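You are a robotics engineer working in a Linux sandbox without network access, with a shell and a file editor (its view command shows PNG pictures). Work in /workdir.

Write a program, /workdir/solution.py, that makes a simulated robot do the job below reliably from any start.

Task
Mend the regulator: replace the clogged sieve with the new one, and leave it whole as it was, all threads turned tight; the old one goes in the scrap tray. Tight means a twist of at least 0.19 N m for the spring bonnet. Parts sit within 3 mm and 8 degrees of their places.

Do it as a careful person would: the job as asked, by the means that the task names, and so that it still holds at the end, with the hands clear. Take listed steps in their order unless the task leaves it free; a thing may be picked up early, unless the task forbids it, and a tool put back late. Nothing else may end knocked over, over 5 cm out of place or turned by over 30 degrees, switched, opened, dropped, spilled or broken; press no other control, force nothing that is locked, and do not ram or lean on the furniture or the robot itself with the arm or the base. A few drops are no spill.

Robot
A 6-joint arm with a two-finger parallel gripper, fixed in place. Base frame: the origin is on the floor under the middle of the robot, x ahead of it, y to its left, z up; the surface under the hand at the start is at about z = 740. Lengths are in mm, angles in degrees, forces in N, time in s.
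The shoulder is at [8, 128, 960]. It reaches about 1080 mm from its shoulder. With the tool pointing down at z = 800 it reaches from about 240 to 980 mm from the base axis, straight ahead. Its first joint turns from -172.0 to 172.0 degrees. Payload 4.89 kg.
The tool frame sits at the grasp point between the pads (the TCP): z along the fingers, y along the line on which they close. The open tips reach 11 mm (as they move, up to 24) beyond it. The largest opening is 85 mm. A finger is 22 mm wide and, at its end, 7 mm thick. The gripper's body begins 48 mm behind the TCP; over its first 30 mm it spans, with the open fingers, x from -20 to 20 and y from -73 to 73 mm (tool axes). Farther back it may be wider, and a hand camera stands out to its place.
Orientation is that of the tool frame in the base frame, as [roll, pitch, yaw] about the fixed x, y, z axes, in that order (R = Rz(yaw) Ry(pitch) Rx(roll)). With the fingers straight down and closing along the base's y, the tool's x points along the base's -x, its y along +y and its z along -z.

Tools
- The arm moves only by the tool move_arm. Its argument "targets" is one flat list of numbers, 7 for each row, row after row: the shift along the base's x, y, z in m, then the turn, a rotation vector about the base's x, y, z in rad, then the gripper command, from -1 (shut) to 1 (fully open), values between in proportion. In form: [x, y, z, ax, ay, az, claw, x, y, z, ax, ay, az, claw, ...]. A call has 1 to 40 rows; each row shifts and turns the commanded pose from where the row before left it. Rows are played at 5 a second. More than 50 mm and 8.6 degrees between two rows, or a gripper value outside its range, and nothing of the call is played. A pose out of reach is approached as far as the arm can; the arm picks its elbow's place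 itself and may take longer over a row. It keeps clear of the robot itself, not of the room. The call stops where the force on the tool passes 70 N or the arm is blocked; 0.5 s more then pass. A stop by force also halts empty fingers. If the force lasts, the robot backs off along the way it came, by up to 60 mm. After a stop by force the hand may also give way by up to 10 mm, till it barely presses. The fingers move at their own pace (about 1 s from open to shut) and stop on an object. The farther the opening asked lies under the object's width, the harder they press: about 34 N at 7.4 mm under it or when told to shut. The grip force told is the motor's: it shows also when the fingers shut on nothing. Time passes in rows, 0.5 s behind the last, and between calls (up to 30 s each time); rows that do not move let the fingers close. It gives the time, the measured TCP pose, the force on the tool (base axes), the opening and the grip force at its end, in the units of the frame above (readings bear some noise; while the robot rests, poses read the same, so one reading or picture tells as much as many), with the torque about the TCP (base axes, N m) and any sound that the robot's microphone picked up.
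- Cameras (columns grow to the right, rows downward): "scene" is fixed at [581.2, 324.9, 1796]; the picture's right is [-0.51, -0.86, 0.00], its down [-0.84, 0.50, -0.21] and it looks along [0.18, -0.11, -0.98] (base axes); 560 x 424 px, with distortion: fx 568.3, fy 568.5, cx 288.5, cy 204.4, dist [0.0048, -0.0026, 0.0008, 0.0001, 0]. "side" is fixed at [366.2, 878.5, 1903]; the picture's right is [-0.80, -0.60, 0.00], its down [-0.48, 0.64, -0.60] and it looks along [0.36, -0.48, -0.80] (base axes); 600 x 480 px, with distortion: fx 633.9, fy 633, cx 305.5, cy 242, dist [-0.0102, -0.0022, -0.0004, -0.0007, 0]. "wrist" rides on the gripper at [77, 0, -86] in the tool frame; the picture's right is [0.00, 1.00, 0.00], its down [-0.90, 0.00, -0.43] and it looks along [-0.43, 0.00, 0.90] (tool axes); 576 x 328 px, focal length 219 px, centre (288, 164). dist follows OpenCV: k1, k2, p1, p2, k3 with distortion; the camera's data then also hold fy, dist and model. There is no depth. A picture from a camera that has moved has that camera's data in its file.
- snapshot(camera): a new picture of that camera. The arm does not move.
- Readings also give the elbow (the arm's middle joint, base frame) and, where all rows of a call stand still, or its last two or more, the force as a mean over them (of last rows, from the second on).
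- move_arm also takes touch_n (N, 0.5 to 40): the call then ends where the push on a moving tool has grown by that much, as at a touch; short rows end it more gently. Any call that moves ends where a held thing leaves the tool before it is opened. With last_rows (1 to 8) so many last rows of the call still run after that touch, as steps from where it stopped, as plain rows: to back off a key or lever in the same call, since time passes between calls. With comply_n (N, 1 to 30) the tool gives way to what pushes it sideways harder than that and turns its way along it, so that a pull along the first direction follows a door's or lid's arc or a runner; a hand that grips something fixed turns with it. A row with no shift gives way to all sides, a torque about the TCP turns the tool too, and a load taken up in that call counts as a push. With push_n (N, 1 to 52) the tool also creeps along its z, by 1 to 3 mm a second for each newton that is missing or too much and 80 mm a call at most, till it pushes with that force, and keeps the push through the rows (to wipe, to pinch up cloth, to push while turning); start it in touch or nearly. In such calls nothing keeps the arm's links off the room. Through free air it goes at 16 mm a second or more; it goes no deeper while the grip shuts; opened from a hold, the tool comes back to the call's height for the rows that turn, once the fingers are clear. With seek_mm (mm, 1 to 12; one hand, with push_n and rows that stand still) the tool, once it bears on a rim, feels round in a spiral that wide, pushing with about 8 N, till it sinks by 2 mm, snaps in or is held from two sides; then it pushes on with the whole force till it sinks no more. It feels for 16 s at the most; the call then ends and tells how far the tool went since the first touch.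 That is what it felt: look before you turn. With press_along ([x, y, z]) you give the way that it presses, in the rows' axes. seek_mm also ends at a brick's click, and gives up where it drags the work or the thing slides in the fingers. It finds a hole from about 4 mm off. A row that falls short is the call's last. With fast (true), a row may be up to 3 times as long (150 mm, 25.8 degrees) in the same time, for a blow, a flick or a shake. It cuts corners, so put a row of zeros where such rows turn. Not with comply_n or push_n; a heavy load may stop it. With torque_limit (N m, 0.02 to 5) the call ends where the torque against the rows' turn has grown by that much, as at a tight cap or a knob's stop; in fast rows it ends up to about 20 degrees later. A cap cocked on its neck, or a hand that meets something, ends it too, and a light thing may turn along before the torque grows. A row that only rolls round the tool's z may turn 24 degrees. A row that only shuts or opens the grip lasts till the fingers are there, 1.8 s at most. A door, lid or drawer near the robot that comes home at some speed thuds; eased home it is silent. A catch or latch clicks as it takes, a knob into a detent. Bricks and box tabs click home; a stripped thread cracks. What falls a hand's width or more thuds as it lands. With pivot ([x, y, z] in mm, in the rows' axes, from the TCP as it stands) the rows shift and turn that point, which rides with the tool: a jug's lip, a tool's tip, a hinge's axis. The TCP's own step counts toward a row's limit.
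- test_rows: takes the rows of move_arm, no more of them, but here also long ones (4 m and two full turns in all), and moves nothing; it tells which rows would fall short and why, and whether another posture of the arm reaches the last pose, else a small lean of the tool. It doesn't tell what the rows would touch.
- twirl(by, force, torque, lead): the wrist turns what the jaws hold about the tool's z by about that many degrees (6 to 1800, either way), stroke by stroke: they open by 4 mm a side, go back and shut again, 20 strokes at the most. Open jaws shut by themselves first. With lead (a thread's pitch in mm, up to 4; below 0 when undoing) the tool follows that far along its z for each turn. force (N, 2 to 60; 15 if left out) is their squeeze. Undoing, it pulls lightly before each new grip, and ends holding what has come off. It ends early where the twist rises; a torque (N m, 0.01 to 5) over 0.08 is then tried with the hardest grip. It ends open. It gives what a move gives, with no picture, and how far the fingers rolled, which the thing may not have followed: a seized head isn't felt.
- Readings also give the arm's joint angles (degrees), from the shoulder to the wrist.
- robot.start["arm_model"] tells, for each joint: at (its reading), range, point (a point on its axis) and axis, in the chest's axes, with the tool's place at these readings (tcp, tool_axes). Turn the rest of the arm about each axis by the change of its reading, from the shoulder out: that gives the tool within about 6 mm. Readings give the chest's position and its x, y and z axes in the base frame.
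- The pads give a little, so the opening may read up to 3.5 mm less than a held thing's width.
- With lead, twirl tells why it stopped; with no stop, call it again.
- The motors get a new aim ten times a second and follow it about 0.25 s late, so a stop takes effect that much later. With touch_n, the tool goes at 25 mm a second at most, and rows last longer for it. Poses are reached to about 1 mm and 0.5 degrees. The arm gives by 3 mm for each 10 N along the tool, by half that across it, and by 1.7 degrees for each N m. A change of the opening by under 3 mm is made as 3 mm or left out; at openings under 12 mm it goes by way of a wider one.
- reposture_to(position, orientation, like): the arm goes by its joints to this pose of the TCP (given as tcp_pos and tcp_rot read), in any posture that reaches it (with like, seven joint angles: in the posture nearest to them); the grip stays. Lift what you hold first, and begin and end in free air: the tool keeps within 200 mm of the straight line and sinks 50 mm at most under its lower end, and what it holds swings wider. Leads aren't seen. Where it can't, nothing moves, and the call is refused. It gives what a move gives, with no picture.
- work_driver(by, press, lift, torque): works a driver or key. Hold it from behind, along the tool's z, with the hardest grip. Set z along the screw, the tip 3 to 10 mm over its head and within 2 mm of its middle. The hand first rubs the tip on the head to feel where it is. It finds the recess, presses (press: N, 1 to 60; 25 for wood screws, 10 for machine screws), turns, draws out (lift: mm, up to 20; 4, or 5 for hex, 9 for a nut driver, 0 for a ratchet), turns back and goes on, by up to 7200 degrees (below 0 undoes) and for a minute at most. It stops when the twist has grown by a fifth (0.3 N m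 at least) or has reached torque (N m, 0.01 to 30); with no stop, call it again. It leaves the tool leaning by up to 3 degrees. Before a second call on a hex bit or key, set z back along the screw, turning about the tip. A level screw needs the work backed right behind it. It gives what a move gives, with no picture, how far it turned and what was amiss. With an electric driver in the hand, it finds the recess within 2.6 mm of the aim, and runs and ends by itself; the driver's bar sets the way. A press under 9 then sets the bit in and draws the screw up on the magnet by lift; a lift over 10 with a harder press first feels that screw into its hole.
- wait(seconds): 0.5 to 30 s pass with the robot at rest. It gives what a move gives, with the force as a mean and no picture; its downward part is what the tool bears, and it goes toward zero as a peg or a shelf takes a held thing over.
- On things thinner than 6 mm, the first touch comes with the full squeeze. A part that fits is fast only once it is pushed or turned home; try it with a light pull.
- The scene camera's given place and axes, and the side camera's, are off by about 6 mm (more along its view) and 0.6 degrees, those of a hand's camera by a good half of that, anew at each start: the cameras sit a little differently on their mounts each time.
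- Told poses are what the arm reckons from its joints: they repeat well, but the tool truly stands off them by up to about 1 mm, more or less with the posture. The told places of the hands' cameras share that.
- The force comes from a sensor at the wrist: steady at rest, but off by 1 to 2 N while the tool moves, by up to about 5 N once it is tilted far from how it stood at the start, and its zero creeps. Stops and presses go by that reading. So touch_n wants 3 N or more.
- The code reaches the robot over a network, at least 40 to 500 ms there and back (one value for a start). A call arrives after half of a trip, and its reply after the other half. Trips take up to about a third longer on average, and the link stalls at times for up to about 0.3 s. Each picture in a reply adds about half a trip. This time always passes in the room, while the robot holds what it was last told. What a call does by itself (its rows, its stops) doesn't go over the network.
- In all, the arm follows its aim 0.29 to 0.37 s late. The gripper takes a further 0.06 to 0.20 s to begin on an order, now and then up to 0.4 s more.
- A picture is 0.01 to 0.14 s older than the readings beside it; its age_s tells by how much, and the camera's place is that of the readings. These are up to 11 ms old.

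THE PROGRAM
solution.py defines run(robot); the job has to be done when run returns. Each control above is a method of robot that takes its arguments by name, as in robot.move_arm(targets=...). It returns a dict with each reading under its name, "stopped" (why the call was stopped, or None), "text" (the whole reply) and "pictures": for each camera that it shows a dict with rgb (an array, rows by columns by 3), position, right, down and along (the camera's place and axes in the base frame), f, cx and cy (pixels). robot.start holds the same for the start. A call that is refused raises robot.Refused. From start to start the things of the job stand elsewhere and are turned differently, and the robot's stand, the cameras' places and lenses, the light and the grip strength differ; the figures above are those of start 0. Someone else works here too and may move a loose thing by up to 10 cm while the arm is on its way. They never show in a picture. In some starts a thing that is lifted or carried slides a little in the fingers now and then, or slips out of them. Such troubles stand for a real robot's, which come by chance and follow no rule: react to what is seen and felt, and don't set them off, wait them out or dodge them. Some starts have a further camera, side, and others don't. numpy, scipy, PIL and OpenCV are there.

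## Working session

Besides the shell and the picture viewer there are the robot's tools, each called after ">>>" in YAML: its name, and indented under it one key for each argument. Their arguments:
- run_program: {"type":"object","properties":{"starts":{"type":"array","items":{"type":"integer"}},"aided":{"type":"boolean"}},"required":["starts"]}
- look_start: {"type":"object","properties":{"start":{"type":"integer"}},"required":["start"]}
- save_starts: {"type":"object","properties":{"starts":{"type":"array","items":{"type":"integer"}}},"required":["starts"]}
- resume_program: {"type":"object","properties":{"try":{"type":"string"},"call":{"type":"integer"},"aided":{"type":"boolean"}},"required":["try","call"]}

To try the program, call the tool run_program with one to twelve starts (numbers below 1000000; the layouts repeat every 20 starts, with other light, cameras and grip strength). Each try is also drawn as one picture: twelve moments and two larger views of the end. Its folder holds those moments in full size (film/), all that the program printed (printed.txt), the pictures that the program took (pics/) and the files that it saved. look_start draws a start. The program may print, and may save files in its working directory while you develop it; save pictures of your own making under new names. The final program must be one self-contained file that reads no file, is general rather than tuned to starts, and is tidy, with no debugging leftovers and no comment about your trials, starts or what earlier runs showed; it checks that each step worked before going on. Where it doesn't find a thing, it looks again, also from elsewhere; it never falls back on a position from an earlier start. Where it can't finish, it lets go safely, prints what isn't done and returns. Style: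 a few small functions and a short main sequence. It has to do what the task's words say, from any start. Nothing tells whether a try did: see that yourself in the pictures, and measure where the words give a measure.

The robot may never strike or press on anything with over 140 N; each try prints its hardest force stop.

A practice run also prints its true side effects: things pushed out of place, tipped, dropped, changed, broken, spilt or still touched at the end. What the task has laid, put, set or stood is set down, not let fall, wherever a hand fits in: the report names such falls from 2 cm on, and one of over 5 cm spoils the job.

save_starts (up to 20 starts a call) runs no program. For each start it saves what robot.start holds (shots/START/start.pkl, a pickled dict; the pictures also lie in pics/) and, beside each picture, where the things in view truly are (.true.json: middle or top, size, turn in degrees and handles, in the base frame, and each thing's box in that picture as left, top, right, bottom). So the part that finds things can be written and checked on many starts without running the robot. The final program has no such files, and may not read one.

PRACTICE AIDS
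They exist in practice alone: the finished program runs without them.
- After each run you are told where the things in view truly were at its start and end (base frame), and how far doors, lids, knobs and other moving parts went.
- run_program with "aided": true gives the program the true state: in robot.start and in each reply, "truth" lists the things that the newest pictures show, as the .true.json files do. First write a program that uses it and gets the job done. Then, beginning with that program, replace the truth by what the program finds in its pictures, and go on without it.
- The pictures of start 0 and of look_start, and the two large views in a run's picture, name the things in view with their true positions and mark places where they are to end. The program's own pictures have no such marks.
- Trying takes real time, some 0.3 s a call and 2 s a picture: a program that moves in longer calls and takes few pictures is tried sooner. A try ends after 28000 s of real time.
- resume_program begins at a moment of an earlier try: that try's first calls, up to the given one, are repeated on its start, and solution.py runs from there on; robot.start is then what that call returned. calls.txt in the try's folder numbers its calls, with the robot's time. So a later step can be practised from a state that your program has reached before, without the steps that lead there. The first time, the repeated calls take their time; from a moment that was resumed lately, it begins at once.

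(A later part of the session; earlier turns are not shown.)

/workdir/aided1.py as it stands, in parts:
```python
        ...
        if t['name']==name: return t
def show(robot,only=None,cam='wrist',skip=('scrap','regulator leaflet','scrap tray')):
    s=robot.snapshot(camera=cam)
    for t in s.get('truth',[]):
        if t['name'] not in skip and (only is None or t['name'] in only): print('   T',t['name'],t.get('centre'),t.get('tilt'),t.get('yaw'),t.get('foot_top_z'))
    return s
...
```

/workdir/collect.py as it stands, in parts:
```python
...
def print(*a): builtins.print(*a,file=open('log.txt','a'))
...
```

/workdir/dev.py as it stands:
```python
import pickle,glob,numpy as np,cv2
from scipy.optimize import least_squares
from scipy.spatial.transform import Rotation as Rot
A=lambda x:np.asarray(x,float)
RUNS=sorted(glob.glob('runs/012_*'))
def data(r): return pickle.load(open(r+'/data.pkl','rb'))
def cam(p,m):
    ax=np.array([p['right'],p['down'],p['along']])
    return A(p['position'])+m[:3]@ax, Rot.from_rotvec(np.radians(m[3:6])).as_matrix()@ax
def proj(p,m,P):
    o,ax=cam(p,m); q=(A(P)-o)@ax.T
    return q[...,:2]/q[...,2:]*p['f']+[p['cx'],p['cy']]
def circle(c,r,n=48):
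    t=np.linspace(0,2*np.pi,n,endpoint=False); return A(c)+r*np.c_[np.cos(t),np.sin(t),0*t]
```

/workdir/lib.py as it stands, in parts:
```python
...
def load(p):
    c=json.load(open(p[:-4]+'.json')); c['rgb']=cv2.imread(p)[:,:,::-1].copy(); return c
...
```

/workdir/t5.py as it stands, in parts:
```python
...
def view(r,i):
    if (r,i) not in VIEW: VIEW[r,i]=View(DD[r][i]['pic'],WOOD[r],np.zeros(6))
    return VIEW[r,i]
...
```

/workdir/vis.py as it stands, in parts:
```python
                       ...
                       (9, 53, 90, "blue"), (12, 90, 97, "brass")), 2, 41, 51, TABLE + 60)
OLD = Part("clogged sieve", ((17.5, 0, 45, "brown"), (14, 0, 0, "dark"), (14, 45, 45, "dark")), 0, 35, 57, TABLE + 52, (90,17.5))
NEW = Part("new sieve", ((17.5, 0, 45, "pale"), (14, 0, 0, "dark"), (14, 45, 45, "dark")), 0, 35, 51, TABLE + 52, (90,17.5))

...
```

```bash
cd /workdir && python3 - <<'E'
import pickle
st=pickle.load(open('shots/0/start.pkl','rb'))
print(list(st.keys()))
print(st['arm_model'])
E
cat > core.py <<'E'
"""Mends the regulator: the clogged sieve goes to the scrap tray, the new one goes in.

Everything is found with the hand camera, by drawing a part's known shape over the picture.
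Lengths are in mm and angles in degrees, in the base frame.
"""
from dataclasses import dataclass

import cv2
import numpy as np
from scipy.optimize import least_squares
from scipy.spatial.transform import Rotation

TABLE = 740.0
TRAY_FLOOR = TABLE + 4
RIM = TABLE + 85            # top of the regulator's open body
CRUISE = TABLE + 220        # the empty hand clears the whole regulator
HIGH = TABLE + 360          # ... and everything else on the bench
REACH = 920                 # with the fingers straight down, at CRUISE
LEAN = 30                   # of the hand, for a part that lies or stands beyond REACH
LANE = 135                  # heading in which a leaning hand needs room when it sets down
PITCH, THREAD, STROKE = 2.0, 1080, 280
TIGHT, TIGHT_AIM = 0.28, 0.42   # N m, well over the 0.19 asked
TRIES = 7
UP = np.array([0.0, 0.0, 1.0])
ZOOM, CELL = 2, 4
GRID = np.mgrid[250:1150:CELL, -500:1100:CELL].transpose(1, 2, 0).astype(float)

# Bounds on the logarithms of green, red / green and blue / green, relative to the bench's wood.
COLOURS = {
    "wood": ((-0.75, -0.09, -0.2), (0.4, 0.11, 0.11)),
    "green": ((-9, -9, -9), (9, -0.35, 0.25)),
    "blue": ((-9, -9, 0.5), (9, -0.25, 9)),
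    "red": ((-9, 0.52, -0.15), (9, 9, 0.6)),
    "brass": ((-9, -0.1, -9), (9, 0.5, -0.35)),
    "white": ((-0.35, -0.27, 0.14), (9, 0.04, 0.5)),
    "pale": ((-1.2, -0.27, 0.14), (9, 0.04, 0.5)),
    "dark": ((-9, -0.3, -0.35), (-0.7, 0.5, 0.55)),
    "brown": ((-9, 0.05, -0.6), (-0.3, 0.8, 0.1)),
}


class Trouble(Exception):
    """A step did not go as it should."""


@dataclass(frozen=True)
class Part:
    name: str
    shape: tuple            # coaxial cylinders: radius, from and to (above the foot), colour
    mark: tuple             # what gives it away from afar: colour, height above the foot
    width: float            # where the fingers take it
    grip: float             # TCP above the foot
    seat: float             # the foot's height in the regulator
    carry: float            # TCP height at which it clears the other parts
    lying: tuple = None     # when toppled: tilt, the mark's height over the bench, where to take it
    reversible: bool = False


def sieve(name, colour, mark, grip):
    shape = ((17.3, 1, 45, colour), (13.5, 1, 1, "dark"), (13.5, 45, 45, "dark"))
    return Part(name, shape, (mark, 30), 35, grip, TABLE + 52, TABLE + 190, (90, 17.5, 23), True)


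BONNET = Part("bonnet", ((27, 2, 43, "dark"), (17, 43, 93, "dark"), (15.2, 93, 101, "green")),
              ("green", 99), 35, 73, TABLE + 73, TABLE + 250, (104, 15.5, 68))
# The cartridge is handled with the slip ring, the spring and the spring plate riding on it.
VALVE = Part("valve", ((13, 6, 37, "dark"), (20.5, 37, 45, "dark"), (20.25, 45, 53, "pale"),
                       (13, 53, 53, "dark"), (9, 53, 90, "blue"), (12, 90, 97, "brass")),
             ("white", 53), 41, 51, TABLE + 60, TABLE + 190)
OLD_SIEVE = sieve("clogged sieve", "brown", "brown", 57)
NEW_SIEVE = sieve("new sieve", "pale", "white", 51)
KNOB = ((15.4, 95), (15.4, 101.5), (13.5, 104))     # its outline: radius, height on the bonnet


@dataclass
class Pose:
    foot: np.ndarray
    place: str = "bench"    # or "tray" or "regulator"
    tilt: float = 0.0
    heading: float = 0.0

    @property
    def axis(self):
        return towards(self.heading, self.tilt)

    def shifted(self, x=0.0, y=0.0, z=0.0):
        return Pose(self.foot + [x, y, z], self.place, self.tilt, self.heading)


def towards(heading, tilt=90):
    heading, tilt = np.radians([heading, tilt])
    return np.array([np.sin(tilt) * np.cos(heading), np.sin(tilt) * np.sin(heading), np.cos(tilt)])


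def bearing(point):
    return np.degrees(np.arctan2(point[1], point[0]))


def attitude(yaw, lean):
    """Fingers down; at yaw 0 the camera is on the robot's side, and a positive lean lowers it."""
    return Rotation.from_euler("ZY", [yaw, 180 - lean], degrees=True)


# ---------------------------------------------------------------- seeing

class View:
    """A picture of the hand camera, sorted into colours."""

    def __init__(self, picture, wood, mount):
        self.picture = picture
        self.remount(mount)
        rgb = cv2.GaussianBlur(picture["rgb"].astype(np.float32), (0, 0), 0.6)
        self.rgb = cv2.resize(rgb, None, fx=ZOOM, fy=ZOOM) / np.float32(wood)
        red, green, blue = cv2.split(np.log((self.rgb + 0.04) / 1.04))
        tone = cv2.merge([green, red - green, blue - green])
        self.masks = {name: cv2.inRange(tone, *bounds) > 0 for name, bounds in COLOURS.items()}

    def remount(self, mount):
        """Corrects the camera's told place by a shift and a turn in its own axes."""
        axes = np.array([self.picture[key] for key in ("right", "down", "along")])
        self.origin = self.picture["position"] + mount[:3] @ axes
        self.axes = Rotation.from_rotvec(mount[3:], degrees=True).as_matrix() @ axes
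        return self

    def project(self, points):
        local = (points - self.origin) @ self.axes.T
        pixels = local[..., :2] / np.maximum(local[..., 2:], 10) * self.picture["f"]
        return (pixels + [self.picture["cx"], self.picture["cy"]] + 0.5) * ZOOM - 0.5

    def outline(self, pose, rings):
        """The convex outline of rings (radius, height) round a pose's axis."""
        across = towards(pose.heading + 90)
        angles = np.linspace(0, 2 * np.pi, 32, endpoint=False)[:, None]
        circle = np.cos(angles) * across + np.sin(angles) * np.cross(pose.axis, across)
        pixels = self.project(np.vstack([pose.foot + r * circle + h * pose.axis for r, h in rings]))
        return cv2.convexHull(pixels.astype(np.float32))[:, 0]

    def plan(self, colour, height, blur):
        """The share of that colour round each cell of GRID, taken to lie at that height."""
        pixels = self.project(np.insert(GRID, 2, height, axis=-1)).astype(np.float32)
        cells = cv2.remap(self.masks[colour].astype(np.float32), pixels, None, cv2.INTER_LINEAR)
        return cv2.GaussianBlur(cells, (0, 0), blur / CELL)

    def compare(self, part, pose):
        """Draws the part: pixels that agree and pixels drawn, for each colour and for its ground."""
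        hidden = RIM - pose.foot[2] if pose.place == "regulator" and part is not BONNET else 0
        eye = (self.origin - pose.foot) @ pose.axis
        pieces = [(r, max(low, hidden), high, colour) for r, low, high, colour in part.shape if high >= hidden]
        pieces.sort(key=lambda p: (-abs(np.clip(eye, p[1], p[2]) - eye), -p[0]))
        outlines = [self.outline(pose, ((r, low), (r, high))) for r, low, high, _ in pieces]
        size = np.array(self.rgb.shape[1::-1])
        first = np.clip(np.vstack(outlines).min(0).astype(int) - 8, 0, size - 1)
        last = np.clip(np.vstack(outlines).max(0).astype(int) + 9, first + 1, size)
        drawn, names = np.zeros((last - first)[::-1], np.uint8), list(COLOURS)
        for outline, piece in zip(outlines, pieces):
            cv2.fillConvexPoly(drawn, ((outline - first) * 16).astype(np.int32), names.index(piece[3]), shift=4)
        areas = {piece[3]: drawn == names.index(piece[3]) for piece in pieces}
        window = np.s_[first[1]:last[1], first[0]:last[0]]
        count = np.count_nonzero
        body = {name: (count(area & self.masks[name][window]), count(area)) for name, area in areas.items()}
        ground = {name: count((drawn == 0) & self.masks[name][window]) / count(drawn == 0) if (drawn == 0).any() else 0
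                  for name in ("wood", "red")}
        return body, ground

    def score(self, part, pose):
        return sum(2 * agree - drawn for agree, drawn in self.compare(part, pose)[0].values())

    def shows(self, part, pose):
        body = self.compare(part, pose)[0]
        agree, drawn = np.sum(list(body.values()), axis=0)
        return drawn > 200 and agree > 0.7 * drawn and all(
            a >= 0.4 * d for name, (a, d) in body.items() if name != "dark" and d > 0.05 * drawn)


def climb(rate, start, steps):
    """The values near start that rate best, by ever smaller steps."""
    best, top = np.array(start, float), rate(start)
    for scale in 0.5 ** np.arange(6):
        for _ in range(10):
            tries = [best + sign * scale * step for step in np.diag(steps) for sign in (-1, 1)]
            rates = [rate(values) for values in tries]
            if max(rates) <= top:
                break
            best, top = tries[np.argmax(rates)], max(rates)
    return best


def refine(views, part, pose, steps=(3, 3)):
    """Shifts a pose, in as many axes as there are steps, to where the views put the part."""
    rate = lambda shift: sum(view.score(part, pose.shifted(*shift)) for view in views)
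    return pose.shifted(*climb(rate, np.zeros(len(steps)), steps))


def toppled(view, part, spot):
    """The lying pose that best explains a mark seen at spot."""
    tilt, height, _ = part.lying
    pose = lambda v: Pose([v[0], v[1], TABLE + height] - part.mark[1] * towards(v[2], tilt), "bench", tilt, v[2])
    rate = lambda values: view.score(part, pose(values))
    return pose(climb(rate, max(([*spot, heading] for heading in range(0, 360, 20)), key=rate), (4, 4, 10)))


def marks(view, part, level):
    """The likeliest spots of the part's mark, for a foot at that level."""
    colour, height = part.mark
    spots = view.plan(colour, level + height, 10) - 1.5 * view.plan(colour, level + height, 25)
    cells = np.argwhere((spots == cv2.dilate(spots, np.ones((11, 11)))) & (spots > 0.03))
    return [GRID[tuple(cell)] for cell in sorted(cells, key=lambda cell: -spots[tuple(cell)])[:6]]


def sightings(view, part):
    """Where the view shows the part standing or lying free, best first."""
    found = []
    for spot in marks(view, part, TABLE):
        poses = [refine([view], part, Pose(np.r_[spot, TABLE]))]
        if part.lying:
            ray = np.r_[spot, TABLE + part.mark[1]] - view.origin
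            poses.append(toppled(view, part, (view.origin + ray * (TABLE + part.lying[1] - view.origin[2]) / ray[2])[:2]))
        pose = max(poses, key=lambda p: view.score(part, p))
        body, ground = view.compare(part, pose)
        if view.shows(part, pose) and max(ground.values()) > 0.4:
            if ground["red"] > ground["wood"]:
                pose = Pose(pose.foot + (TRAY_FLOOR - TABLE) * UP, "tray", pose.tilt, pose.heading)
            found.append((np.divide(*np.sum(list(body.values()), axis=0)), pose))
    return [pose for _, pose in sorted(found, key=lambda f: -f[0])]
E
cat > t9.py <<'E'
from core import *
import pickle,time,sys
from dev import data,RUNS
MM=pickle.load(open('mounts2.pkl','rb'))
P={'spring bonnet':BONNET,'valve cartridge':VALVE,'clogged sieve':OLD_SIEVE,'new sieve':NEW_SIEVE}
from collections import Counter
C=Counter(); t0=time.time(); n=0
for r in RUNS:
    D=data(r); wood=np.median(D[1]['pic']['rgb'][:130].reshape(-1,3),0); reg=MM[r][6:8]
    for i,d in enumerate(D):
        if not(d['tag'].split()[0] in('above','near','survey') or i in(1,8)): continue
        v=View(d['pic'],wood,MM[r][:6]); n+=1
        for name,part in P.items():
            T=[q for q in d['truth'] if q['name']==name]
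            S=sightings(v,part)
            hit=False
            for k,s in enumerate(S):
                c=s.foot+s.axis*{'bonnet':52,'valve':30}.get(part.name,22.5)
                K=d['known'].get(name)
                ref=T[0] if T else K
                if ref and np.linalg.norm(c-ref['centre'])<12 and abs(s.tilt-min(ref['tilt'],180-ref['tilt']) if part.reversible else s.tilt-ref['tilt'])<15: hit=True; C[name,'hit',s.tilt>0]+=1
                else:
                    C[name,'false']+=1; b,g=v.compare(part,s); print('FALSE',r[-2:],i,d['tag'],name,k,c.round(),s.tilt,'true',ref and (ref['centre'],ref['tilt']),{k:round(a/max(1,b),2) for k,(a,b) in b.items()},round(g['wood'],2))
            if T and not hit and T[0]['centre'][2]<796 and not(name=='valve cartridge' and T[0]['tilt']>5):
                px=v.project(np.array(T[0]['centre']))/2
                if 25<px[0]<550 and 20<px[1]<195: C[name,'miss']+=1; print('MISS',r[-2:],i,d['tag'],name,T[0]['centre'],T[0]['tilt'],px.round())
print(sorted(C.items(),key=str),(time.time()-t0)/n/4)
E
python3 t9.py > o.txt; grep -c FALSE o.txt; grep -c MISS o.txt; tail -1 o.txt; grep FALSE o.txt | awk 'NR%4==0' | cut -c1-190 | head -30; grep MISS o.txt | cut -c1-120| head -40
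```

```text
['stopped', 'text', 'time_s', 'tcp_pos', 'tcp_rot', 'contact_force', 'wrist_torque', 'gripper_width', 'grip_force', 'joint angles', 'elbow', 'chest position', 'chest axes', 'pictures', 'arm_model']
{'at': [21.94, 0.47, 0.0, 83.76, 84.27, 90.01, 22.0], 'range': [[-170.0, 170.0], [-95.0, 112.0], [0.0, 0.0], [2.0, 164.0], [-66.0, 273.0], [-170.0, 170.0], [-175.0, 175.0]], 'point': [[60.0, 0.0, 0.0], [8.4, 128.0, 0.0], [8.4, 128.0, 0.0], [60.6, 7.8, 425.0], [422.4, 153.6, 464.4], [374.9, 271.3, 464.4], [467.7, 308.7, 364.5]], 'axis': [[0.0, 0.0, 1.0], [-0.3737, 0.9275, 0.0], [0.0, 0.0, 0.0], [-0.3737, 0.9275, 0.0], [0.3737, -0.9275, 0.0], [-0.9275, -0.3737, -0.0008], [0.0008, 0.0002, -1.0]], 'slides': [False, False, False, False, False, False, False], 'tcp': [467.9, 308.8, 222.4], 'tool_axes': [[-1.0, 0.001, -0.0008], [0.001, 1.0, 0.0002], [0.0008, 0.0002, -1.0]]}
384
141
[(('clogged sieve', 'false'), 208), (('clogged sieve', 'hit', True), 44), (('clogged sieve', 'miss'), 65), (('new sieve', 'false'), 171), (('new sieve', 'hit', False), 39), (('new sieve', 'hit', True), 42), (('new sieve', 'miss'), 40), (('spring bonnet', 'false'), 2), (('spring bonnet', 'hit', False), 55), (('spring bonnet', 'hit', True), 23), (('spring bonnet', 'miss'), 12), (('valve cartridge', 'false'), 3), (('valve cartridge', 'hit', False), 57), (('valve cartridge', 'miss'), 24)] 0.2882978069310141
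FALSE 20 16 above valve cartridge new sieve 1 [1035.  322.  758.] 90 true ([849.0, 489.0, 762.0], 0) {'dark': np.float64(0.85), 'pale': np.float64(1.0)} 0.66
FALSE 20 19 above valve cartridge new sieve 1 [1036.  195.  758.] 90 true ([849.0, 489.0, 762.0], 0) {'dark': np.float64(0.0), 'pale': np.float64(1.0)} 0.54
FALSE 20 28 above spring bonnet clogged sieve 1 [ 655. -363.  758.] 90 true ([634.0, 151.0, 758.0], 90) {'dark': np.float64(0.0), 'brown': np.float64(0.77)} 0.84
FALSE 20 32 survey clogged sieve 0 [ 746. -364.  758.] 90 true ([634.0, 151.0, 758.0], 90) {'dark': np.float64(0.0), 'brown': np.float64(0.84)} 0.86
FALSE 20 32 survey new sieve 2 [629. 235. 762.] 0.0 true ([849.0, 489.0, 762.0], 0) {'dark': np.float64(0.0), 'pale': np.float64(0.96)} 0.87
FALSE 20 34 survey new sieve 0 [1038.  147.  758.] 90 true ([849.0, 489.0, 762.0], 0) {'dark': np.float64(0.87), 'pale': np.float64(0.83)} 0.43
FALSE 20 35 survey new sieve 1 [866. 488. 758.] 90 true ([849.0, 489.0, 762.0], 0) {'dark': np.float64(0.0), 'pale': np.float64(0.73)} 0.81
FALSE 20 37 survey clogged sieve 2 [677.  44. 762.] 0.0 true ([634.0, 151.0, 758.0], 90) {'dark': np.float64(0.98), 'brown': np.float64(0.61)} 0.46
FALSE 20 40 near valve cartridge clogged sieve 1 [1120.  106.  758.] 90 true ([634.0, 151.0, 758.0], 90) {'dark': np.float64(0.96), 'brown': np.float64(0.45)} 0.47
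FALSE 20 42 near valve spring clogged sieve 0 [629. 168. 758.] 90 true ([634.0, 151.0, 758.0], 90) {'dark': np.float64(0.0), 'brown': np.float64(0.88)} 0.61
FALSE 20 43 near spring plate clogged sieve 1 [628. 169. 758.] 90 true ([634.0, 151.0, 758.0], 90) {'dark': np.float64(0.0), 'brown': np.float64(0.93)} 0.6
FALSE 20 44 near clogged sieve clogged sieve 1 [678.  46. 762.] 0.0 true ([634.0, 151.0, 758.0], 90) {'dark': np.float64(1.0), 'brown': np.float64(0.85)} 0.41
FALSE 20 44 near clogged sieve new sieve 1 [1048.  131.  762.] 0.0 true ([849.0, 489.0, 762.0], 0) {'dark': np.float64(0.0), 'pale': np.float64(1.0)} 0.59
FALSE 21 16 above valve cartridge new sieve 1 [969. 342. 758.] 90 true ([737.0, 724.0, 762.0], 0) {'dark': np.float64(0.0), 'pale': np.float64(0.95)} 0.69
FALSE 21 25 above spring bonnet clogged sieve 0 [535. 382. 758.] 90 true ([621.0, 291.0, 758.0], 90) {'dark': np.float64(0.96), 'brown': np.float64(0.65)} 0.45
FALSE 21 29 above spring bonnet clogged sieve 0 [ 431. -217.  762.] 0.0 true ([621.0, 291.0, 758.0], 90) {'dark': np.float64(0.0), 'brown': np.float64(0.7)} 0.9
FALSE 21 34 survey new sieve 0 [ 596. 1095.  758.] 90 true ([737.0, 724.0, 762.0], 0) {'dark': np.float64(0.0), 'pale': np.float64(0.99)} 0.47
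FALSE 21 36 survey new sieve 0 [969. 339. 758.] 90 true ([737.0, 724.0, 762.0], 0) {'dark': np.float64(0.0), 'pale': np.float64(0.98)} 0.45
FALSE 21 38 near spring bonnet new sieve 0 [624. 358. 758.] 90 true ([737.0, 724.0, 762.0], 0) {'dark': np.float64(0.0), 'pale': np.float64(0.87)} 0.73
FALSE 21 42 near spring plate new sieve 0 [970. 341. 758.] 90 true ([737.0, 724.0, 762.0], 0) {'dark': np.float64(0.0), 'pale': np.float64(0.94)} 0.53
FALSE 21 43 near clogged sieve clogged sieve 1 [560.   8. 758.] 90 true ([621.0, 291.0, 758.0], 90) {'dark': np.float64(0.97), 'brown': np.float64(0.68)} 0.75
FALSE 22 12 above valve cartridge new sieve 0 [921. 356. 758.] 90 true ([634.0, 567.0, 762.0], 0) {'dark': np.float64(0.81), 'pale': np.float64(0.91)} 0.43
FALSE 22 20 above clogged sieve clogged sieve 0 [1127.  292.  758.] 90 true ([680.0, 390.0, 814.0], 0) {'dark': np.float64(1.0), 'brown': np.float64(0.8)} 0.6
FALSE 22 25 above new sieve clogged sieve 2 [805. 447. 762.] 0.0 true ([710.0, 390.0, 895.0], 0) {'dark': np.float64(1.0), 'brown': np.float64(0.86)} 0.43
FALSE 22 29 above spring bonnet clogged sieve 1 [666.   0. 762.] 0.0 true ([488.0, 206.0, 758.0], 90) {'dark': np.float64(1.0), 'brown': np.float64(0.92)} 0.44
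FALSE 22 33 survey clogged sieve 0 [ 634. -263.  758.] 90 true ([488.0, 206.0, 758.0], 90) {'dark': np.float64(0.0), 'brown': np.float64(0.83)} 0.87
FALSE 22 35 survey new sieve 0 [917. 364. 758.] 90 true ([425.0, 683.0, 758.0], 90) {'dark': np.float64(0.8), 'pale': np.float64(0.85)} 0.46
FALSE 22 37 survey clogged sieve 2 [1026.  269.  758.] 90 true ([488.0, 206.0, 758.0], 90) {'dark': np.float64(1.0), 'brown': np.float64(0.63)} 0.65
FALSE 22 40 near spring bonnet clogged sieve 0 [693. 260. 762.] 0.0 true ([488.0, 206.0, 758.0], 90) {'dark': np.float64(1.0), 'brown': np.float64(0.95)} 0.41
FALSE 22 40 near spring bonnet new sieve 0 [920. 661. 758.] 90 true ([425.0, 683.0, 758.0], 90) {'dark': np.float64(0.72), 'pale': np.float64(0.93)} 0.61
MISS 20 1 cal new sieve [849.0, 489.0, 762.0] 0 [400. 152.]
MISS 20 8 cal new sieve [849.0, 489.0, 762.0] 0 [385. 132.]
MISS 20 12 above valve cartridge new sieve [849.0, 489.0, 762.0] 0 [439. 159.]
MISS 20 28 above spring bonnet clogged sieve [634.0, 151.0, 758.0] 90 [384. 150.]
MISS 20 32 survey spring bonnet [717.0, 29.0, 784.0] 123 [278.  75.]
MISS 20 33 survey spring bonnet [717.0, 29.0, 784.0] 123 [70. 77.]
MISS 20 33 survey new sieve [849.0, 489.0, 762.0] 0 [418. 166.]
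MISS 20 34 survey new sieve [849.0, 489.0, 762.0] 0 [270. 167.]
MISS 20 36 survey spring bonnet [717.0, 29.0, 784.0] 123 [116. 189.]
MISS 20 36 survey valve cartridge [633.0, 211.0, 770.0] 0 [232. 133.]
MISS 20 37 survey spring bonnet [717.0, 29.0, 784.0] 123 [281. 189.]
MISS 20 37 survey clogged sieve [634.0, 151.0, 758.0] 90 [364. 131.]
MISS 20 39 near spring bonnet spring bonnet [717.0, 29.0, 784.0] 123 [289. 102.]
MISS 20 40 near valve cartridge spring bonnet [717.0, 29.0, 784.0] 123 [138. 173.]
MISS 20 40 near valve cartridge clogged sieve [634.0, 151.0, 758.0] 90 [237.  99.]
MISS 20 41 near slip ring spring bonnet [717.0, 29.0, 784.0] 123 [137. 172.]
MISS 20 41 near slip ring clogged sieve [634.0, 151.0, 758.0] 90 [236.  98.]
MISS 20 42 near valve spring spring bonnet [717.0, 29.0, 784.0] 123 [138. 173.]
MISS 20 42 near valve spring clogged sieve [634.0, 151.0, 758.0] 90 [237.  99.]
MISS 20 43 near spring plate spring bonnet [717.0, 29.0, 784.0] 123 [138. 174.]
MISS 20 43 near spring plate clogged sieve [634.0, 151.0, 758.0] 90 [237. 100.]
MISS 20 44 near clogged sieve spring bonnet [717.0, 29.0, 784.0] 123 [187. 172.]
MISS 20 44 near clogged sieve valve cartridge [633.0, 211.0, 770.0] 0 [343.  98.]
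MISS 20 44 near clogged sieve clogged sieve [634.0, 151.0, 758.0] 90 [288.  98.]
MISS 21 25 above spring bonnet clogged sieve [621.0, 291.0, 758.0] 90 [476. 171.]
MISS 21 27 above spring bonnet clogged sieve [621.0, 291.0, 758.0] 90 [495. 169.]
MISS 21 29 above spring bonnet clogged sieve [621.0, 291.0, 758.0] 90 [515. 167.]
MISS 21 32 survey clogged sieve [621.0, 291.0, 758.0] 90 [166.  30.]
MISS 21 33 survey clogged sieve [621.0, 291.0, 758.0] 90 [45. 27.]
MISS 21 33 survey new sieve [737.0, 724.0, 762.0] 0 [391. 125.]
MISS 21 36 survey clogged sieve [621.0, 291.0, 758.0] 90 [356. 154.]
MISS 21 38 near spring bonnet clogged sieve [621.0, 291.0, 758.0] 90 [539. 159.]
MISS 21 41 near valve spring clogged sieve [621.0, 291.0, 758.0] 90 [235.  94.]
MISS 21 43 near clogged sieve clogged sieve [621.0, 291.0, 758.0] 90 [291.  97.]
MISS 22 1 cal new sieve [634.0, 567.0, 762.0] 0 [401.  84.]
MISS 22 8 cal new sieve [634.0, 567.0, 762.0] 0 [384.  34.]
MISS 22 12 above valve cartridge new sieve [634.0, 567.0, 762.0] 0 [451.  65.]
MISS 22 20 above clogged sieve new sieve [634.0, 567.0, 762.0] 0 [454.  64.]
MISS 22 25 above new sieve new sieve [634.0, 567.0, 762.0] 0 [289. 114.]
MISS 22 38 survey clogged sieve [488.0, 206.0, 758.0] 90 [338.  99.]
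```

```bash
cd /workdir && cat > t10.py <<'E'
from core import *
import pickle,sys
from dev import data,RUNS
MM=pickle.load(open('mounts2.pkl','rb'))
COL=dict(wood=(120,170,210),dark=(40,40,40),brown=(20,60,150),pale=(170,170,170),white=(255,255,255),brass=(0,220,255),red=(0,0,255),green=(0,200,0),blue=(255,0,0))
def cmap(v):
    o=np.zeros(v.rgb.shape,np.uint8); o[:]=(255,0,255)
    for k,c in COL.items(): o[v.masks[k]]=c
    o[v.masks['dark']&v.masks['brown']]=(10,30,90); o[v.masks['dark']&v.masks['pale']]=(100,100,100); o[v.masks['wood']&v.masks['brown']]=(70,115,180)
    return o
if __name__=='__main__':
  ims=[]
  for r in RUNS:
    D=data(r); wood=np.median(D[1]['pic']['rgb'][:130].reshape(-1,3),0)
    for tag,name in (('near clogged sieve','clogged sieve'),('above new sieve','new sieve'),('near new sieve','new sieve'),('cal','new sieve')):
        d=[d for d in D if d['tag']==tag]; T=[q for q in d[0]['truth'] if q['name']==name] if d else []
        if not T: ims.append(np.zeros((180,360,3),np.uint8)); continue
        v=View(d[0]['pic'],wood,MM[r][:6]); c=v.project(np.array(T[0]['centre'])); W=np.float32([[1.5,0,90-1.5*c[0]],[0,1.5,90-1.5*c[1]]])
        a=np.clip(v.rgb*[210,170,120],0,255).astype(np.uint8)[:,:,::-1]
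        ims.append(np.hstack([cv2.warpAffine(x,W,(180,180))[::-1,::-1] for x in(a,cmap(v))]))
  cv2.imwrite('v/a.png',np.vstack([np.hstack(ims[i:i+4]) for i in range(0,28,4)]))
E
python3 t10.py
```

```text
(no output)
```

View /workdir/v/a.png

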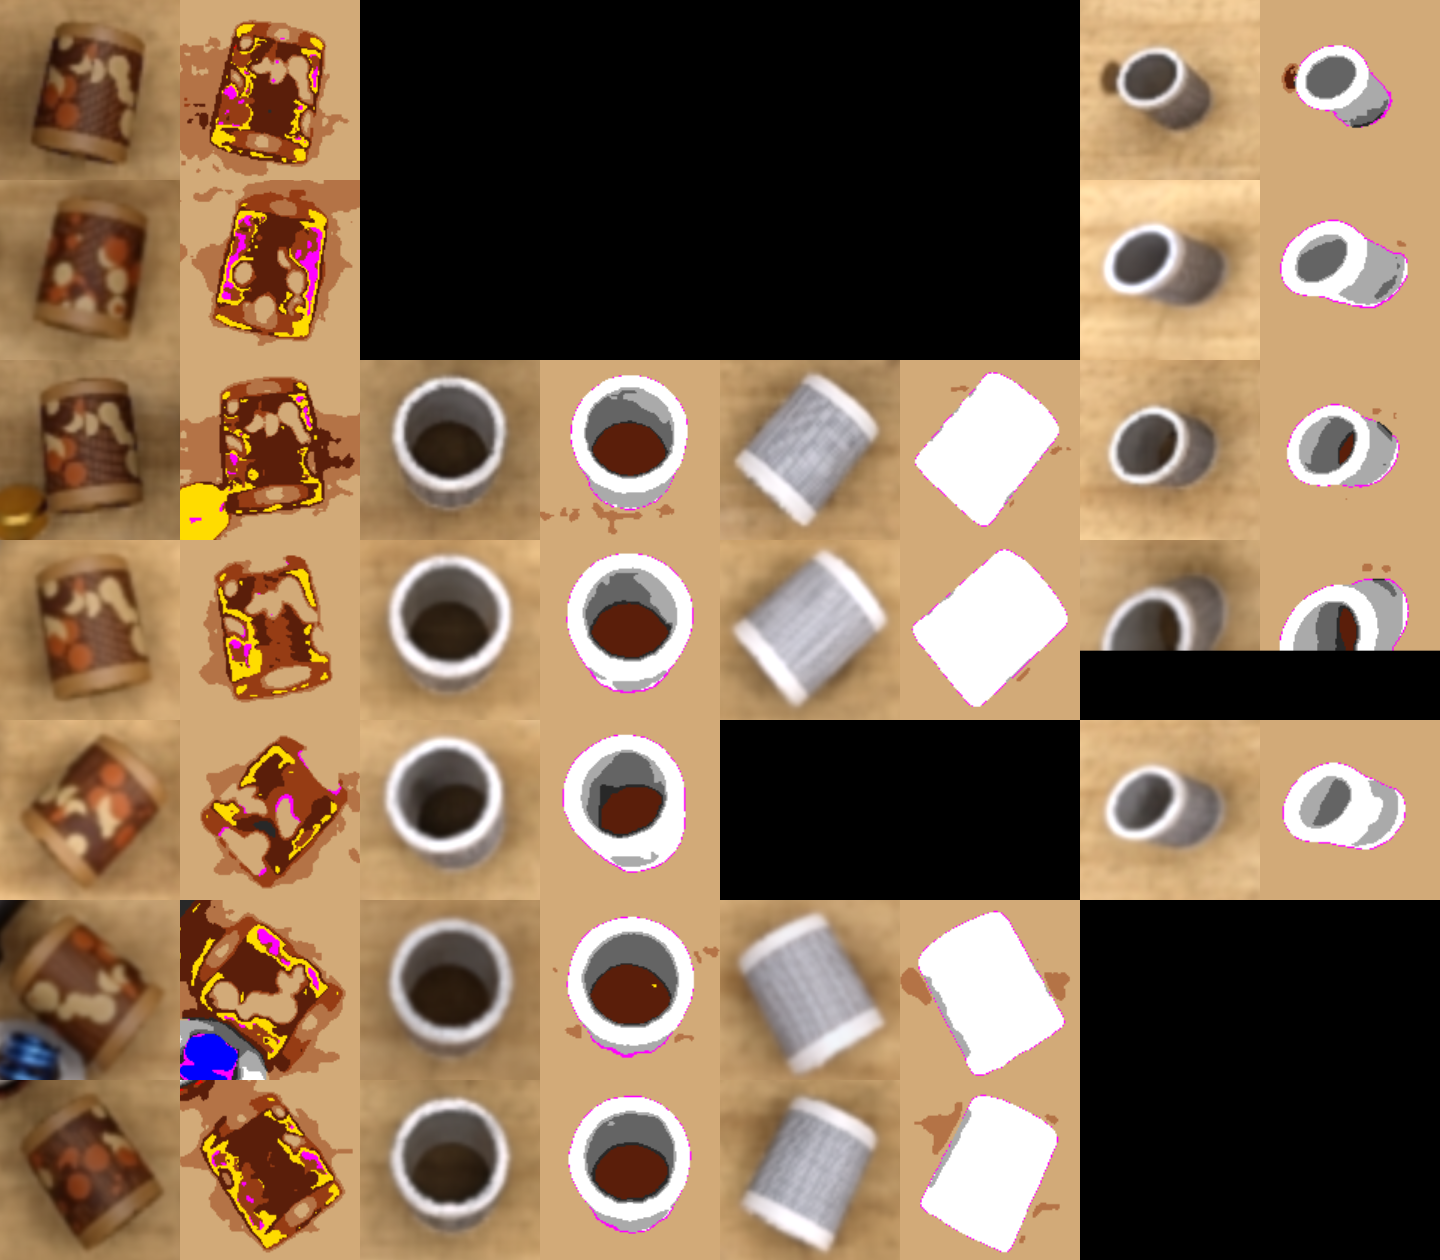

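```bash
cd /workdir && python3 - <<'E'
s=open('core.py').read()
s=s.replace('''"brown": ((-9, 0.05, -0.6), (-0.3, 0.8, 0.1)),''','''"brown": ((-2.6, 0.09, -0.7), (0, 0.9, 0.2)),''')
s=s.replace('''    "white": ((-0.35, -0.27, 0.14), (9, 0.04, 0.5)),\n''','')
s=s.replace('''def sieve(name, colour, mark, grip):''','''def sieve(name, colour, grip):''').replace("(mark, 30)","(colour, 30)").replace('"brown", "brown", 57','"brown", 57').replace('"pale", "white", 51','"pale", 51').replace('("white", 53)','("pale", 53)')
s=s.replace('''        self.masks = {name: cv2.inRange(tone, *bounds) > 0 for name, bounds in COLOURS.items()}
''','''        self.masks = {name: cv2.inRange(tone, *bounds) > 0 for name, bounds in COLOURS.items()}
        self.masks["ground"] = self.masks["wood"] | self.masks["red"]
''')
a=s.index("    def compare("); b=s.index("def climb")
s=s[:a]+'''    def draw(self, part, pose):
        """A window of the picture, and the pixels in it that each of the part's colours would fill."""
        hidden = RIM - pose.foot[2] if pose.place == "regulator" and part is not BONNET else 0
        eye = (self.origin - pose.foot) @ pose.axis
        pieces = [(r, max(low, hidden), high, colour) for r, low, high, colour in part.shape if high >= hidden]
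        pieces.sort(key=lambda p: (-abs(np.clip(eye, p[1], p[2]) - eye), -p[0]))
        outlines = [self.outline(pose, ((r, low), (r, high))) for r, low, high, _ in pieces]
        size = np.array(self.rgb.shape[1::-1])
        first = np.clip(np.vstack(outlines).min(0).astype(int) - 10, 0, size - 1)
        last = np.clip(np.vstack(outlines).max(0).astype(int) + 11, first + 1, size)
        drawn, names = np.zeros((last - first)[::-1], np.uint8), list(COLOURS)
        for outline, piece in zip(outlines, pieces):
            cv2.fillConvexPoly(drawn, ((outline - first) * 16).astype(np.int32), names.index(piece[3]), shift=4)
        return np.s_[first[1]:last[1], first[0]:last[0]], {p[3]: drawn == names.index(p[3]) for p in pieces}

    def agreement(self, part, pose):
        """For each of the part's colours: the pixels that show it, and the pixels that should."""
        window, areas = self.draw(part, pose)
        return np.array([(np.count_nonzero(area & self.masks[colour][window]), np.count_nonzero(area))
                         for colour, area in areas.items()])

    def score(self, part, pose):
        return self.agreement(part, pose).sum(0) @ [2, -1]

    def likeness(self, part, pose):
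        """The share of the drawn part that the picture bears out; 0 if a main colour is missing."""
        shown, due = self.agreement(part, pose).T
        whole = due.sum() > 300 and np.all((shown > 0.35 * due) | (due < 0.15 * due.sum()))
        return shown.sum() / due.sum() if whole else 0

    def surround(self, part, pose, colour):
        """The share of that colour in a band round the drawn part."""
        window, areas = self.draw(part, pose)
        away = cv2.distanceTransform(np.uint8(~np.any(list(areas.values()), axis=0)), cv2.DIST_L2, 3)
        band = self.masks[colour][window][(away > 3) & (away < 10)]
        return band.sum() / max(band.size, 1)


'''+s[b:]
a=s.index("def marks(")
s=s[:a]+'''def marks(view, part, level):
    """The likeliest spots of the part's mark, for a foot at that level."""
    colour, height = part.mark
    spots = view.plan(colour, level + height, 12) * view.plan("ground", level + height, 35) ** 3
    cells = np.argwhere((spots == cv2.dilate(spots, np.ones((9, 9)))) & (spots > 0.01))
    return [GRID[tuple(cell)] for cell in sorted(cells, key=lambda cell: -spots[tuple(cell)])[:8]]


def sightings(view, part):
    """Where the view shows the part standing or lying free, best first."""
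    found = []
    for spot in marks(view, part, TABLE):
        poses = [refine([view], part, Pose(np.r_[spot, TABLE]), (8, 8))]
        if part.lying:
            ray = np.r_[spot, TABLE + part.mark[1]] - view.origin
            poses.append(toppled(view, part, (view.origin + ray * (TABLE + part.lying[1] - view.origin[2]) / ray[2])[:2]))
        pose = max(poses, key=lambda p: view.score(part, p))
        likeness, ground = view.likeness(part, pose), view.surround(part, pose, "ground")
        if likeness > 0.65 and ground > 0.4:
            if view.surround(part, pose, "red") > ground / 2:
                pose = Pose(pose.foot + (TRAY_FLOOR - TABLE) * UP, "tray", pose.tilt, pose.heading)
            found.append((likeness * ground, pose))
    return [pose for _, pose in sorted(found, key=lambda f: -f[0])]
'''
open('core.py','w').write(s)
s=open('t9.py').read()
a=s.index("                if ref and np"); b=s.index("            if T and not hit")
s=s[:a]+'''                info=(r[-2:],i,d['tag'],name,k,c.round(),s.tilt,'L',round(v.likeness(part,s),2),'G',round(v.surround(part,s,'ground'),2),'own',round(v.surround(part,s,part.mark[0]),2),'ang',round(np.degrees(np.arctan2(np.linalg.norm((c-v.origin)[:2]),v.origin[2]-c[2]))))
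                if ref and np.linalg.norm(c-ref['centre'])<12 and abs(s.tilt-min(ref['tilt'],180-ref['tilt']) if part.reversible else s.tilt-ref['tilt'])<15: hit=True; C[name,'hit',s.tilt>0]+=1; ALL.append((1,)+info)
                elif ref and np.linalg.norm(c-ref['centre'])<30: hit=True; C[name,'wrongpose']+=1; print('POSE',*info,ref['centre'],ref['tilt'])
                else: C[name,'false',s.tilt>0]+=1; print('FALSE',*info); ALL.append((0,)+info)
'''+s[b:]+'''
pickle.dump(ALL,open('all.pkl','wb'))
'''
s=s.replace("C=Counter();","ALL=[]; C=Counter();")
open('t9.py','w').write(s)
E
python3 t9.py > o.txt; tail -1 o.txt; grep POSE o.txt | cut -c1-150 | head -30; grep MISS o.txt | grep -v 123| cut -c1-120| awk 'NR%2==0'|head -30
python3 - <<'E'
import pickle,numpy as np
A=pickle.load(open('/workdir/all.pkl','rb'))
for n in('new sieve','clogged sieve','spring bonnet','valve cartridge'):
  for ly in(0,1):
    for t in(1,0):
        a=np.array([[x[9],x[11],x[13],x[15]] for x in A if x[4]==n and x[0]==t and (x[7]>0)==ly])
        if len(a): print(n,ly,t,len(a),*[np.percentile(a[:,k],[0,10,50,90,100]).round(2) for k in range(4)])
E
```

```text
[(('clogged sieve', 'false', False), 21), (('clogged sieve', 'false', True), 21), (('clogged sieve', 'hit', True), 104), (('clogged sieve', 'miss'), 11), (('clogged sieve', 'wrongpose'), 15), (('new sieve', 'false', False), 11), (('new sieve', 'false', True), 242), (('new sieve', 'hit', False), 66), (('new sieve', 'hit', True), 44), (('new sieve', 'miss'), 4), (('new sieve', 'wrongpose'), 18), (('spring bonnet', 'hit', False), 44), (('spring bonnet', 'hit', True), 20), (('spring bonnet', 'miss'), 16), (('spring bonnet', 'wrongpose'), 2), (('valve cartridge', 'false', False), 3), (('valve cartridge', 'hit', False), 70), (('valve cartridge',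 'miss'), 7), (('valve cartridge', 'wrongpose'), 1)] 0.30328266366873635
POSE 20 33 survey spring bonnet 0 [715.   9. 771.] 104 L 0.95 G 0.47 own 0.03 ang 44 [717.0, 29.0, 784.0] 123
POSE 20 33 survey clogged sieve 0 [633. 164. 758.] 90 L 0.86 G 0.7 own 0.3 ang 25 [634.0, 151.0, 758.0] 90
POSE 20 35 survey new sieve 0 [868. 486. 758.] 90 L 0.73 G 0.85 own 0.1 ang 47 [849.0, 489.0, 762.0] 0
POSE 20 36 survey spring bonnet 0 [724.   6. 771.] 104 L 0.9 G 0.69 own 0.0 ang 49 [717.0, 29.0, 784.0] 123
POSE 20 37 survey new sieve 0 [866. 513. 758.] 90 L 0.79 G 0.8 own 0.18 ang 62 [849.0, 489.0, 762.0] 0
POSE 20 40 near valve cartridge new sieve 0 [867. 506. 758.] 90 L 0.81 G 0.78 own 0.2 ang 57 [849.0, 489.0, 762.0] 0
POSE 20 41 near slip ring new sieve 0 [869. 508. 758.] 90 L 0.81 G 0.82 own 0.16 ang 57 [849.0, 489.0, 762.0] 0
POSE 20 42 near valve spring new sieve 0 [867. 506. 758.] 90 L 0.81 G 0.78 own 0.19 ang 57 [849.0, 489.0, 762.0] 0
POSE 20 44 near clogged sieve new sieve 0 [867. 510. 758.] 90 L 0.8 G 0.8 own 0.19 ang 60 [849.0, 489.0, 762.0] 0
POSE 21 35 survey new sieve 0 [754. 740. 758.] 90 L 0.84 G 0.79 own 0.19 ang 52 [737.0, 724.0, 762.0] 0
POSE 21 39 near valve cartridge new sieve 1 [752. 745. 758.] 90 L 0.84 G 0.74 own 0.25 ang 60 [737.0, 724.0, 762.0] 0
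POSE 22 16 above valve cartridge new sieve 0 [647. 586. 758.] 90 L 0.83 G 0.72 own 0.26 ang 54 [634.0, 567.0, 762.0] 0
POSE 22 46 near new sieve valve cartridge 0 [514. 302. 770.] 0.0 L 0.88 G 0.45 own 0.18 ang 58 [524.0, 289.0, 759.0] 79
POSE 25 8 cal new sieve 0 [715. 633. 758.] 90 L 0.83 G 0.68 own 0.31 ang 31 [712.0, 624.0, 762.0] 0
POSE 25 36 survey clogged sieve 1 [679. 228. 758.] 90 L 0.73 G 0.55 own 0.37 ang 56 [677.0, 240.0, 758.0] 90
POSE 25 41 near valve cartridge new sieve 0 [716. 702. 762.] 0.0 L 0.98 G 0.61 own 0.34 ang 59 [721.0, 700.0, 758.0] 90
POSE 25 42 near slip ring new sieve 0 [716. 700. 762.] 0.0 L 0.97 G 0.59 own 0.34 ang 59 [721.0, 700.0, 758.0] 90
POSE 25 43 near valve spring new sieve 0 [716. 701. 762.] 0.0 L 0.97 G 0.61 own 0.35 ang 59 [721.0, 700.0, 758.0] 90
POSE 25 44 near spring plate new sieve 0 [716. 701. 762.] 0.0 L 0.96 G 0.6 own 0.34 ang 59 [721.0, 700.0, 758.0] 90
POSE 26 37 survey clogged sieve 0 [510. 217. 758.] 90 L 0.74 G 0.45 own 0.26 ang 18 [505.0, 201.0, 758.0] 90
POSE 26 41 near valve cartridge clogged sieve 1 [513. 216. 758.] 90 L 0.73 G 0.53 own 0.22 ang 8 [505.0, 201.0, 758.0] 90
POSE 26 41 near valve cartridge clogged sieve 2 [511. 216. 758.] 90 L 0.75 G 0.48 own 0.24 ang 7 [505.0, 201.0, 758.0] 90
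POSE 26 43 near valve spring clogged sieve 0 [510. 216. 758.] 90 L 0.74 G 0.42 own 0.3 ang 17 [505.0, 201.0, 758.0] 90
POSE 26 44 near spring plate new sieve 2 [613. 508. 758.] 90 L 0.77 G 0.71 own 0.23 ang 59 [607.0, 496.0, 758.0] 90
POSE 26 45 near clogged sieve clogged sieve 0 [513. 216. 758.] 90 L 0.71 G 0.42 own 0.28 ang 10 [505.0, 201.0, 758.0] 90
POSE 31 38 survey clogged sieve 0 [579. 292. 758.] 90 L 0.79 G 0.67 own 0.27 ang 48 [582.0, 275.0, 758.0] 90
POSE 31 39 survey clogged sieve 0 [582. 289. 762.] 0.0 L 0.73 G 0.76 own 0.04 ang 51 [582.0, 275.0, 758.0] 90
POSE 34 1 cal new sieve 0 [701. 551. 758.] 90 L 0.82 G 0.97 own 0.02 ang 27 [698.0, 546.0, 762.0] 0
POSE 34 12 above valve cartridge new sieve 0 [700. 551. 758.] 90 L 0.9 G 0.94 own 0.05 ang 33 [698.0, 546.0, 762.0] 0
POSE 34 20 above clogged sieve new sieve 0 [700. 551. 758.] 90 L 0.91 G 0.93 own 0.06 ang 34 [698.0, 546.0, 762.0] 0
MISS 20 19 above valve cartridge spring bonnet [579.0, 29.0, 792.0] 0 [56. 46.]
MISS 20 44 near clogged sieve valve cartridge [633.0, 211.0, 770.0] 0 [343.  98.]
MISS 21 27 above spring bonnet clogged sieve [621.0, 291.0, 758.0] 90 [495. 169.]
MISS 23 16 above valve cartridge spring bonnet [479.0, 29.0, 792.0] 0 [43. 40.]
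MISS 23 40 survey valve cartridge [522.0, 206.0, 770.0] 0 [224. 124.]
MISS 25 16 above valve cartridge spring bonnet [530.0, 129.0, 792.0] 0 [53. 44.]
MISS 25 37 survey valve cartridge [586.0, 315.0, 770.0] 0 [234. 135.]
MISS 26 16 above valve cartridge spring bonnet [480.0, 29.0, 792.0] 0 [41. 31.]
MISS 26 44 near spring plate clogged sieve [505.0, 201.0, 758.0] 90 [304. 183.]
MISS 31 16 above valve cartridge spring bonnet [478.0, 130.0, 792.0] 0 [51. 38.]
MISS 31 49 near new sieve valve cartridge [534.0, 310.0, 770.0] 0 [38. 33.]
MISS 34 33 above spring bonnet clogged sieve [585.0, 235.0, 758.0] 90 [242. 192.]
MISS 37 29 above spring bonnet clogged sieve [601.0, 313.0, 758.0] 90 [470. 158.]
MISS 37 38 survey clogged sieve [601.0, 313.0, 758.0] 90 [441. 137.]
MISS 37 45 near clogged sieve new sieve [629.0, 579.0, 762.0] 0 [517. 117.]
new sieve 0 1 66 [0.8  0.84 0.9  0.97 0.99] [0.7  0.88 0.99 1.   1.  ] [0.   0.   0.   0.04 0.23] [ 5.  11.5 39.  57.  66. ]
new sieve 0 0 11 [0.66 0.68 0.73 0.95 0.98] [0.42 0.42 0.45 0.54 0.55] [0.02 0.1  0.14 0.21 0.23] [14. 15. 16. 45. 60.]
new sieve 1 1 44 [0.79 0.82 0.96 0.99 1.  ] [0.55 0.63 0.82 0.99 1.  ] [0.   0.   0.01 0.32 0.36] [ 3.  8. 45. 53. 58.]
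new sieve 1 0 242 [0.65 0.72 0.84 0.97 1.  ] [0.4  0.44 0.5  0.54 0.77] [0.   0.1  0.17 0.35 0.58] [ 2.  13.  34.  60.9 69. ]
clogged sieve 0 0 21 [0.65 0.66 0.76 0.89 0.93] [0.4  0.42 0.46 0.76 0.89] [0.1  0.12 0.22 0.33 0.49] [17. 35. 41. 58. 68.]
clogged sieve 1 1 104 [0.65 0.71 0.79 0.88 0.94] [0.54 0.63 0.86 0.99 1.  ] [0.   0.02 0.14 0.28 0.42] [ 7.  8. 28. 49. 61.]
clogged sieve 1 0 21 [0.65 0.71 0.82 0.91 0.91] [0.41 0.47 0.51 0.78 0.98] [0.02 0.07 0.21 0.35 0.41] [37. 37. 49. 63. 67.]
spring bonnet 0 1 44 [0.89 0.95 0.97 0.99 0.99] [0.71 0.78 0.87 0.96 0.98] [0.   0.   0.   0.05 0.08] [ 4.   9.3 30.  44.7 46. ]
spring bonnet 1 1 20 [0.81 0.95 0.98 0.99 0.99] [0.44 0.46 0.74 0.86 0.88] [0.01 0.01 0.03 0.08 0.11] [ 7.   8.  11.  28.8 48. ]
valve cartridge 0 1 70 [0.67 0.76 0.81 0.85 0.88] [0.57 0.72 0.94 0.99 1.  ] [0.   0.   0.01 0.04 0.13] [ 8.  8. 13. 49. 54.]
valve cartridge 0 0 3 [0.7  0.75 0.93 0.95 0.95] [0.44 0.45 0.47 0.69 0.75] [0.11 0.19 0.51 0.52 0.52] [28.  28.4 30.  33.2 34. ]
```

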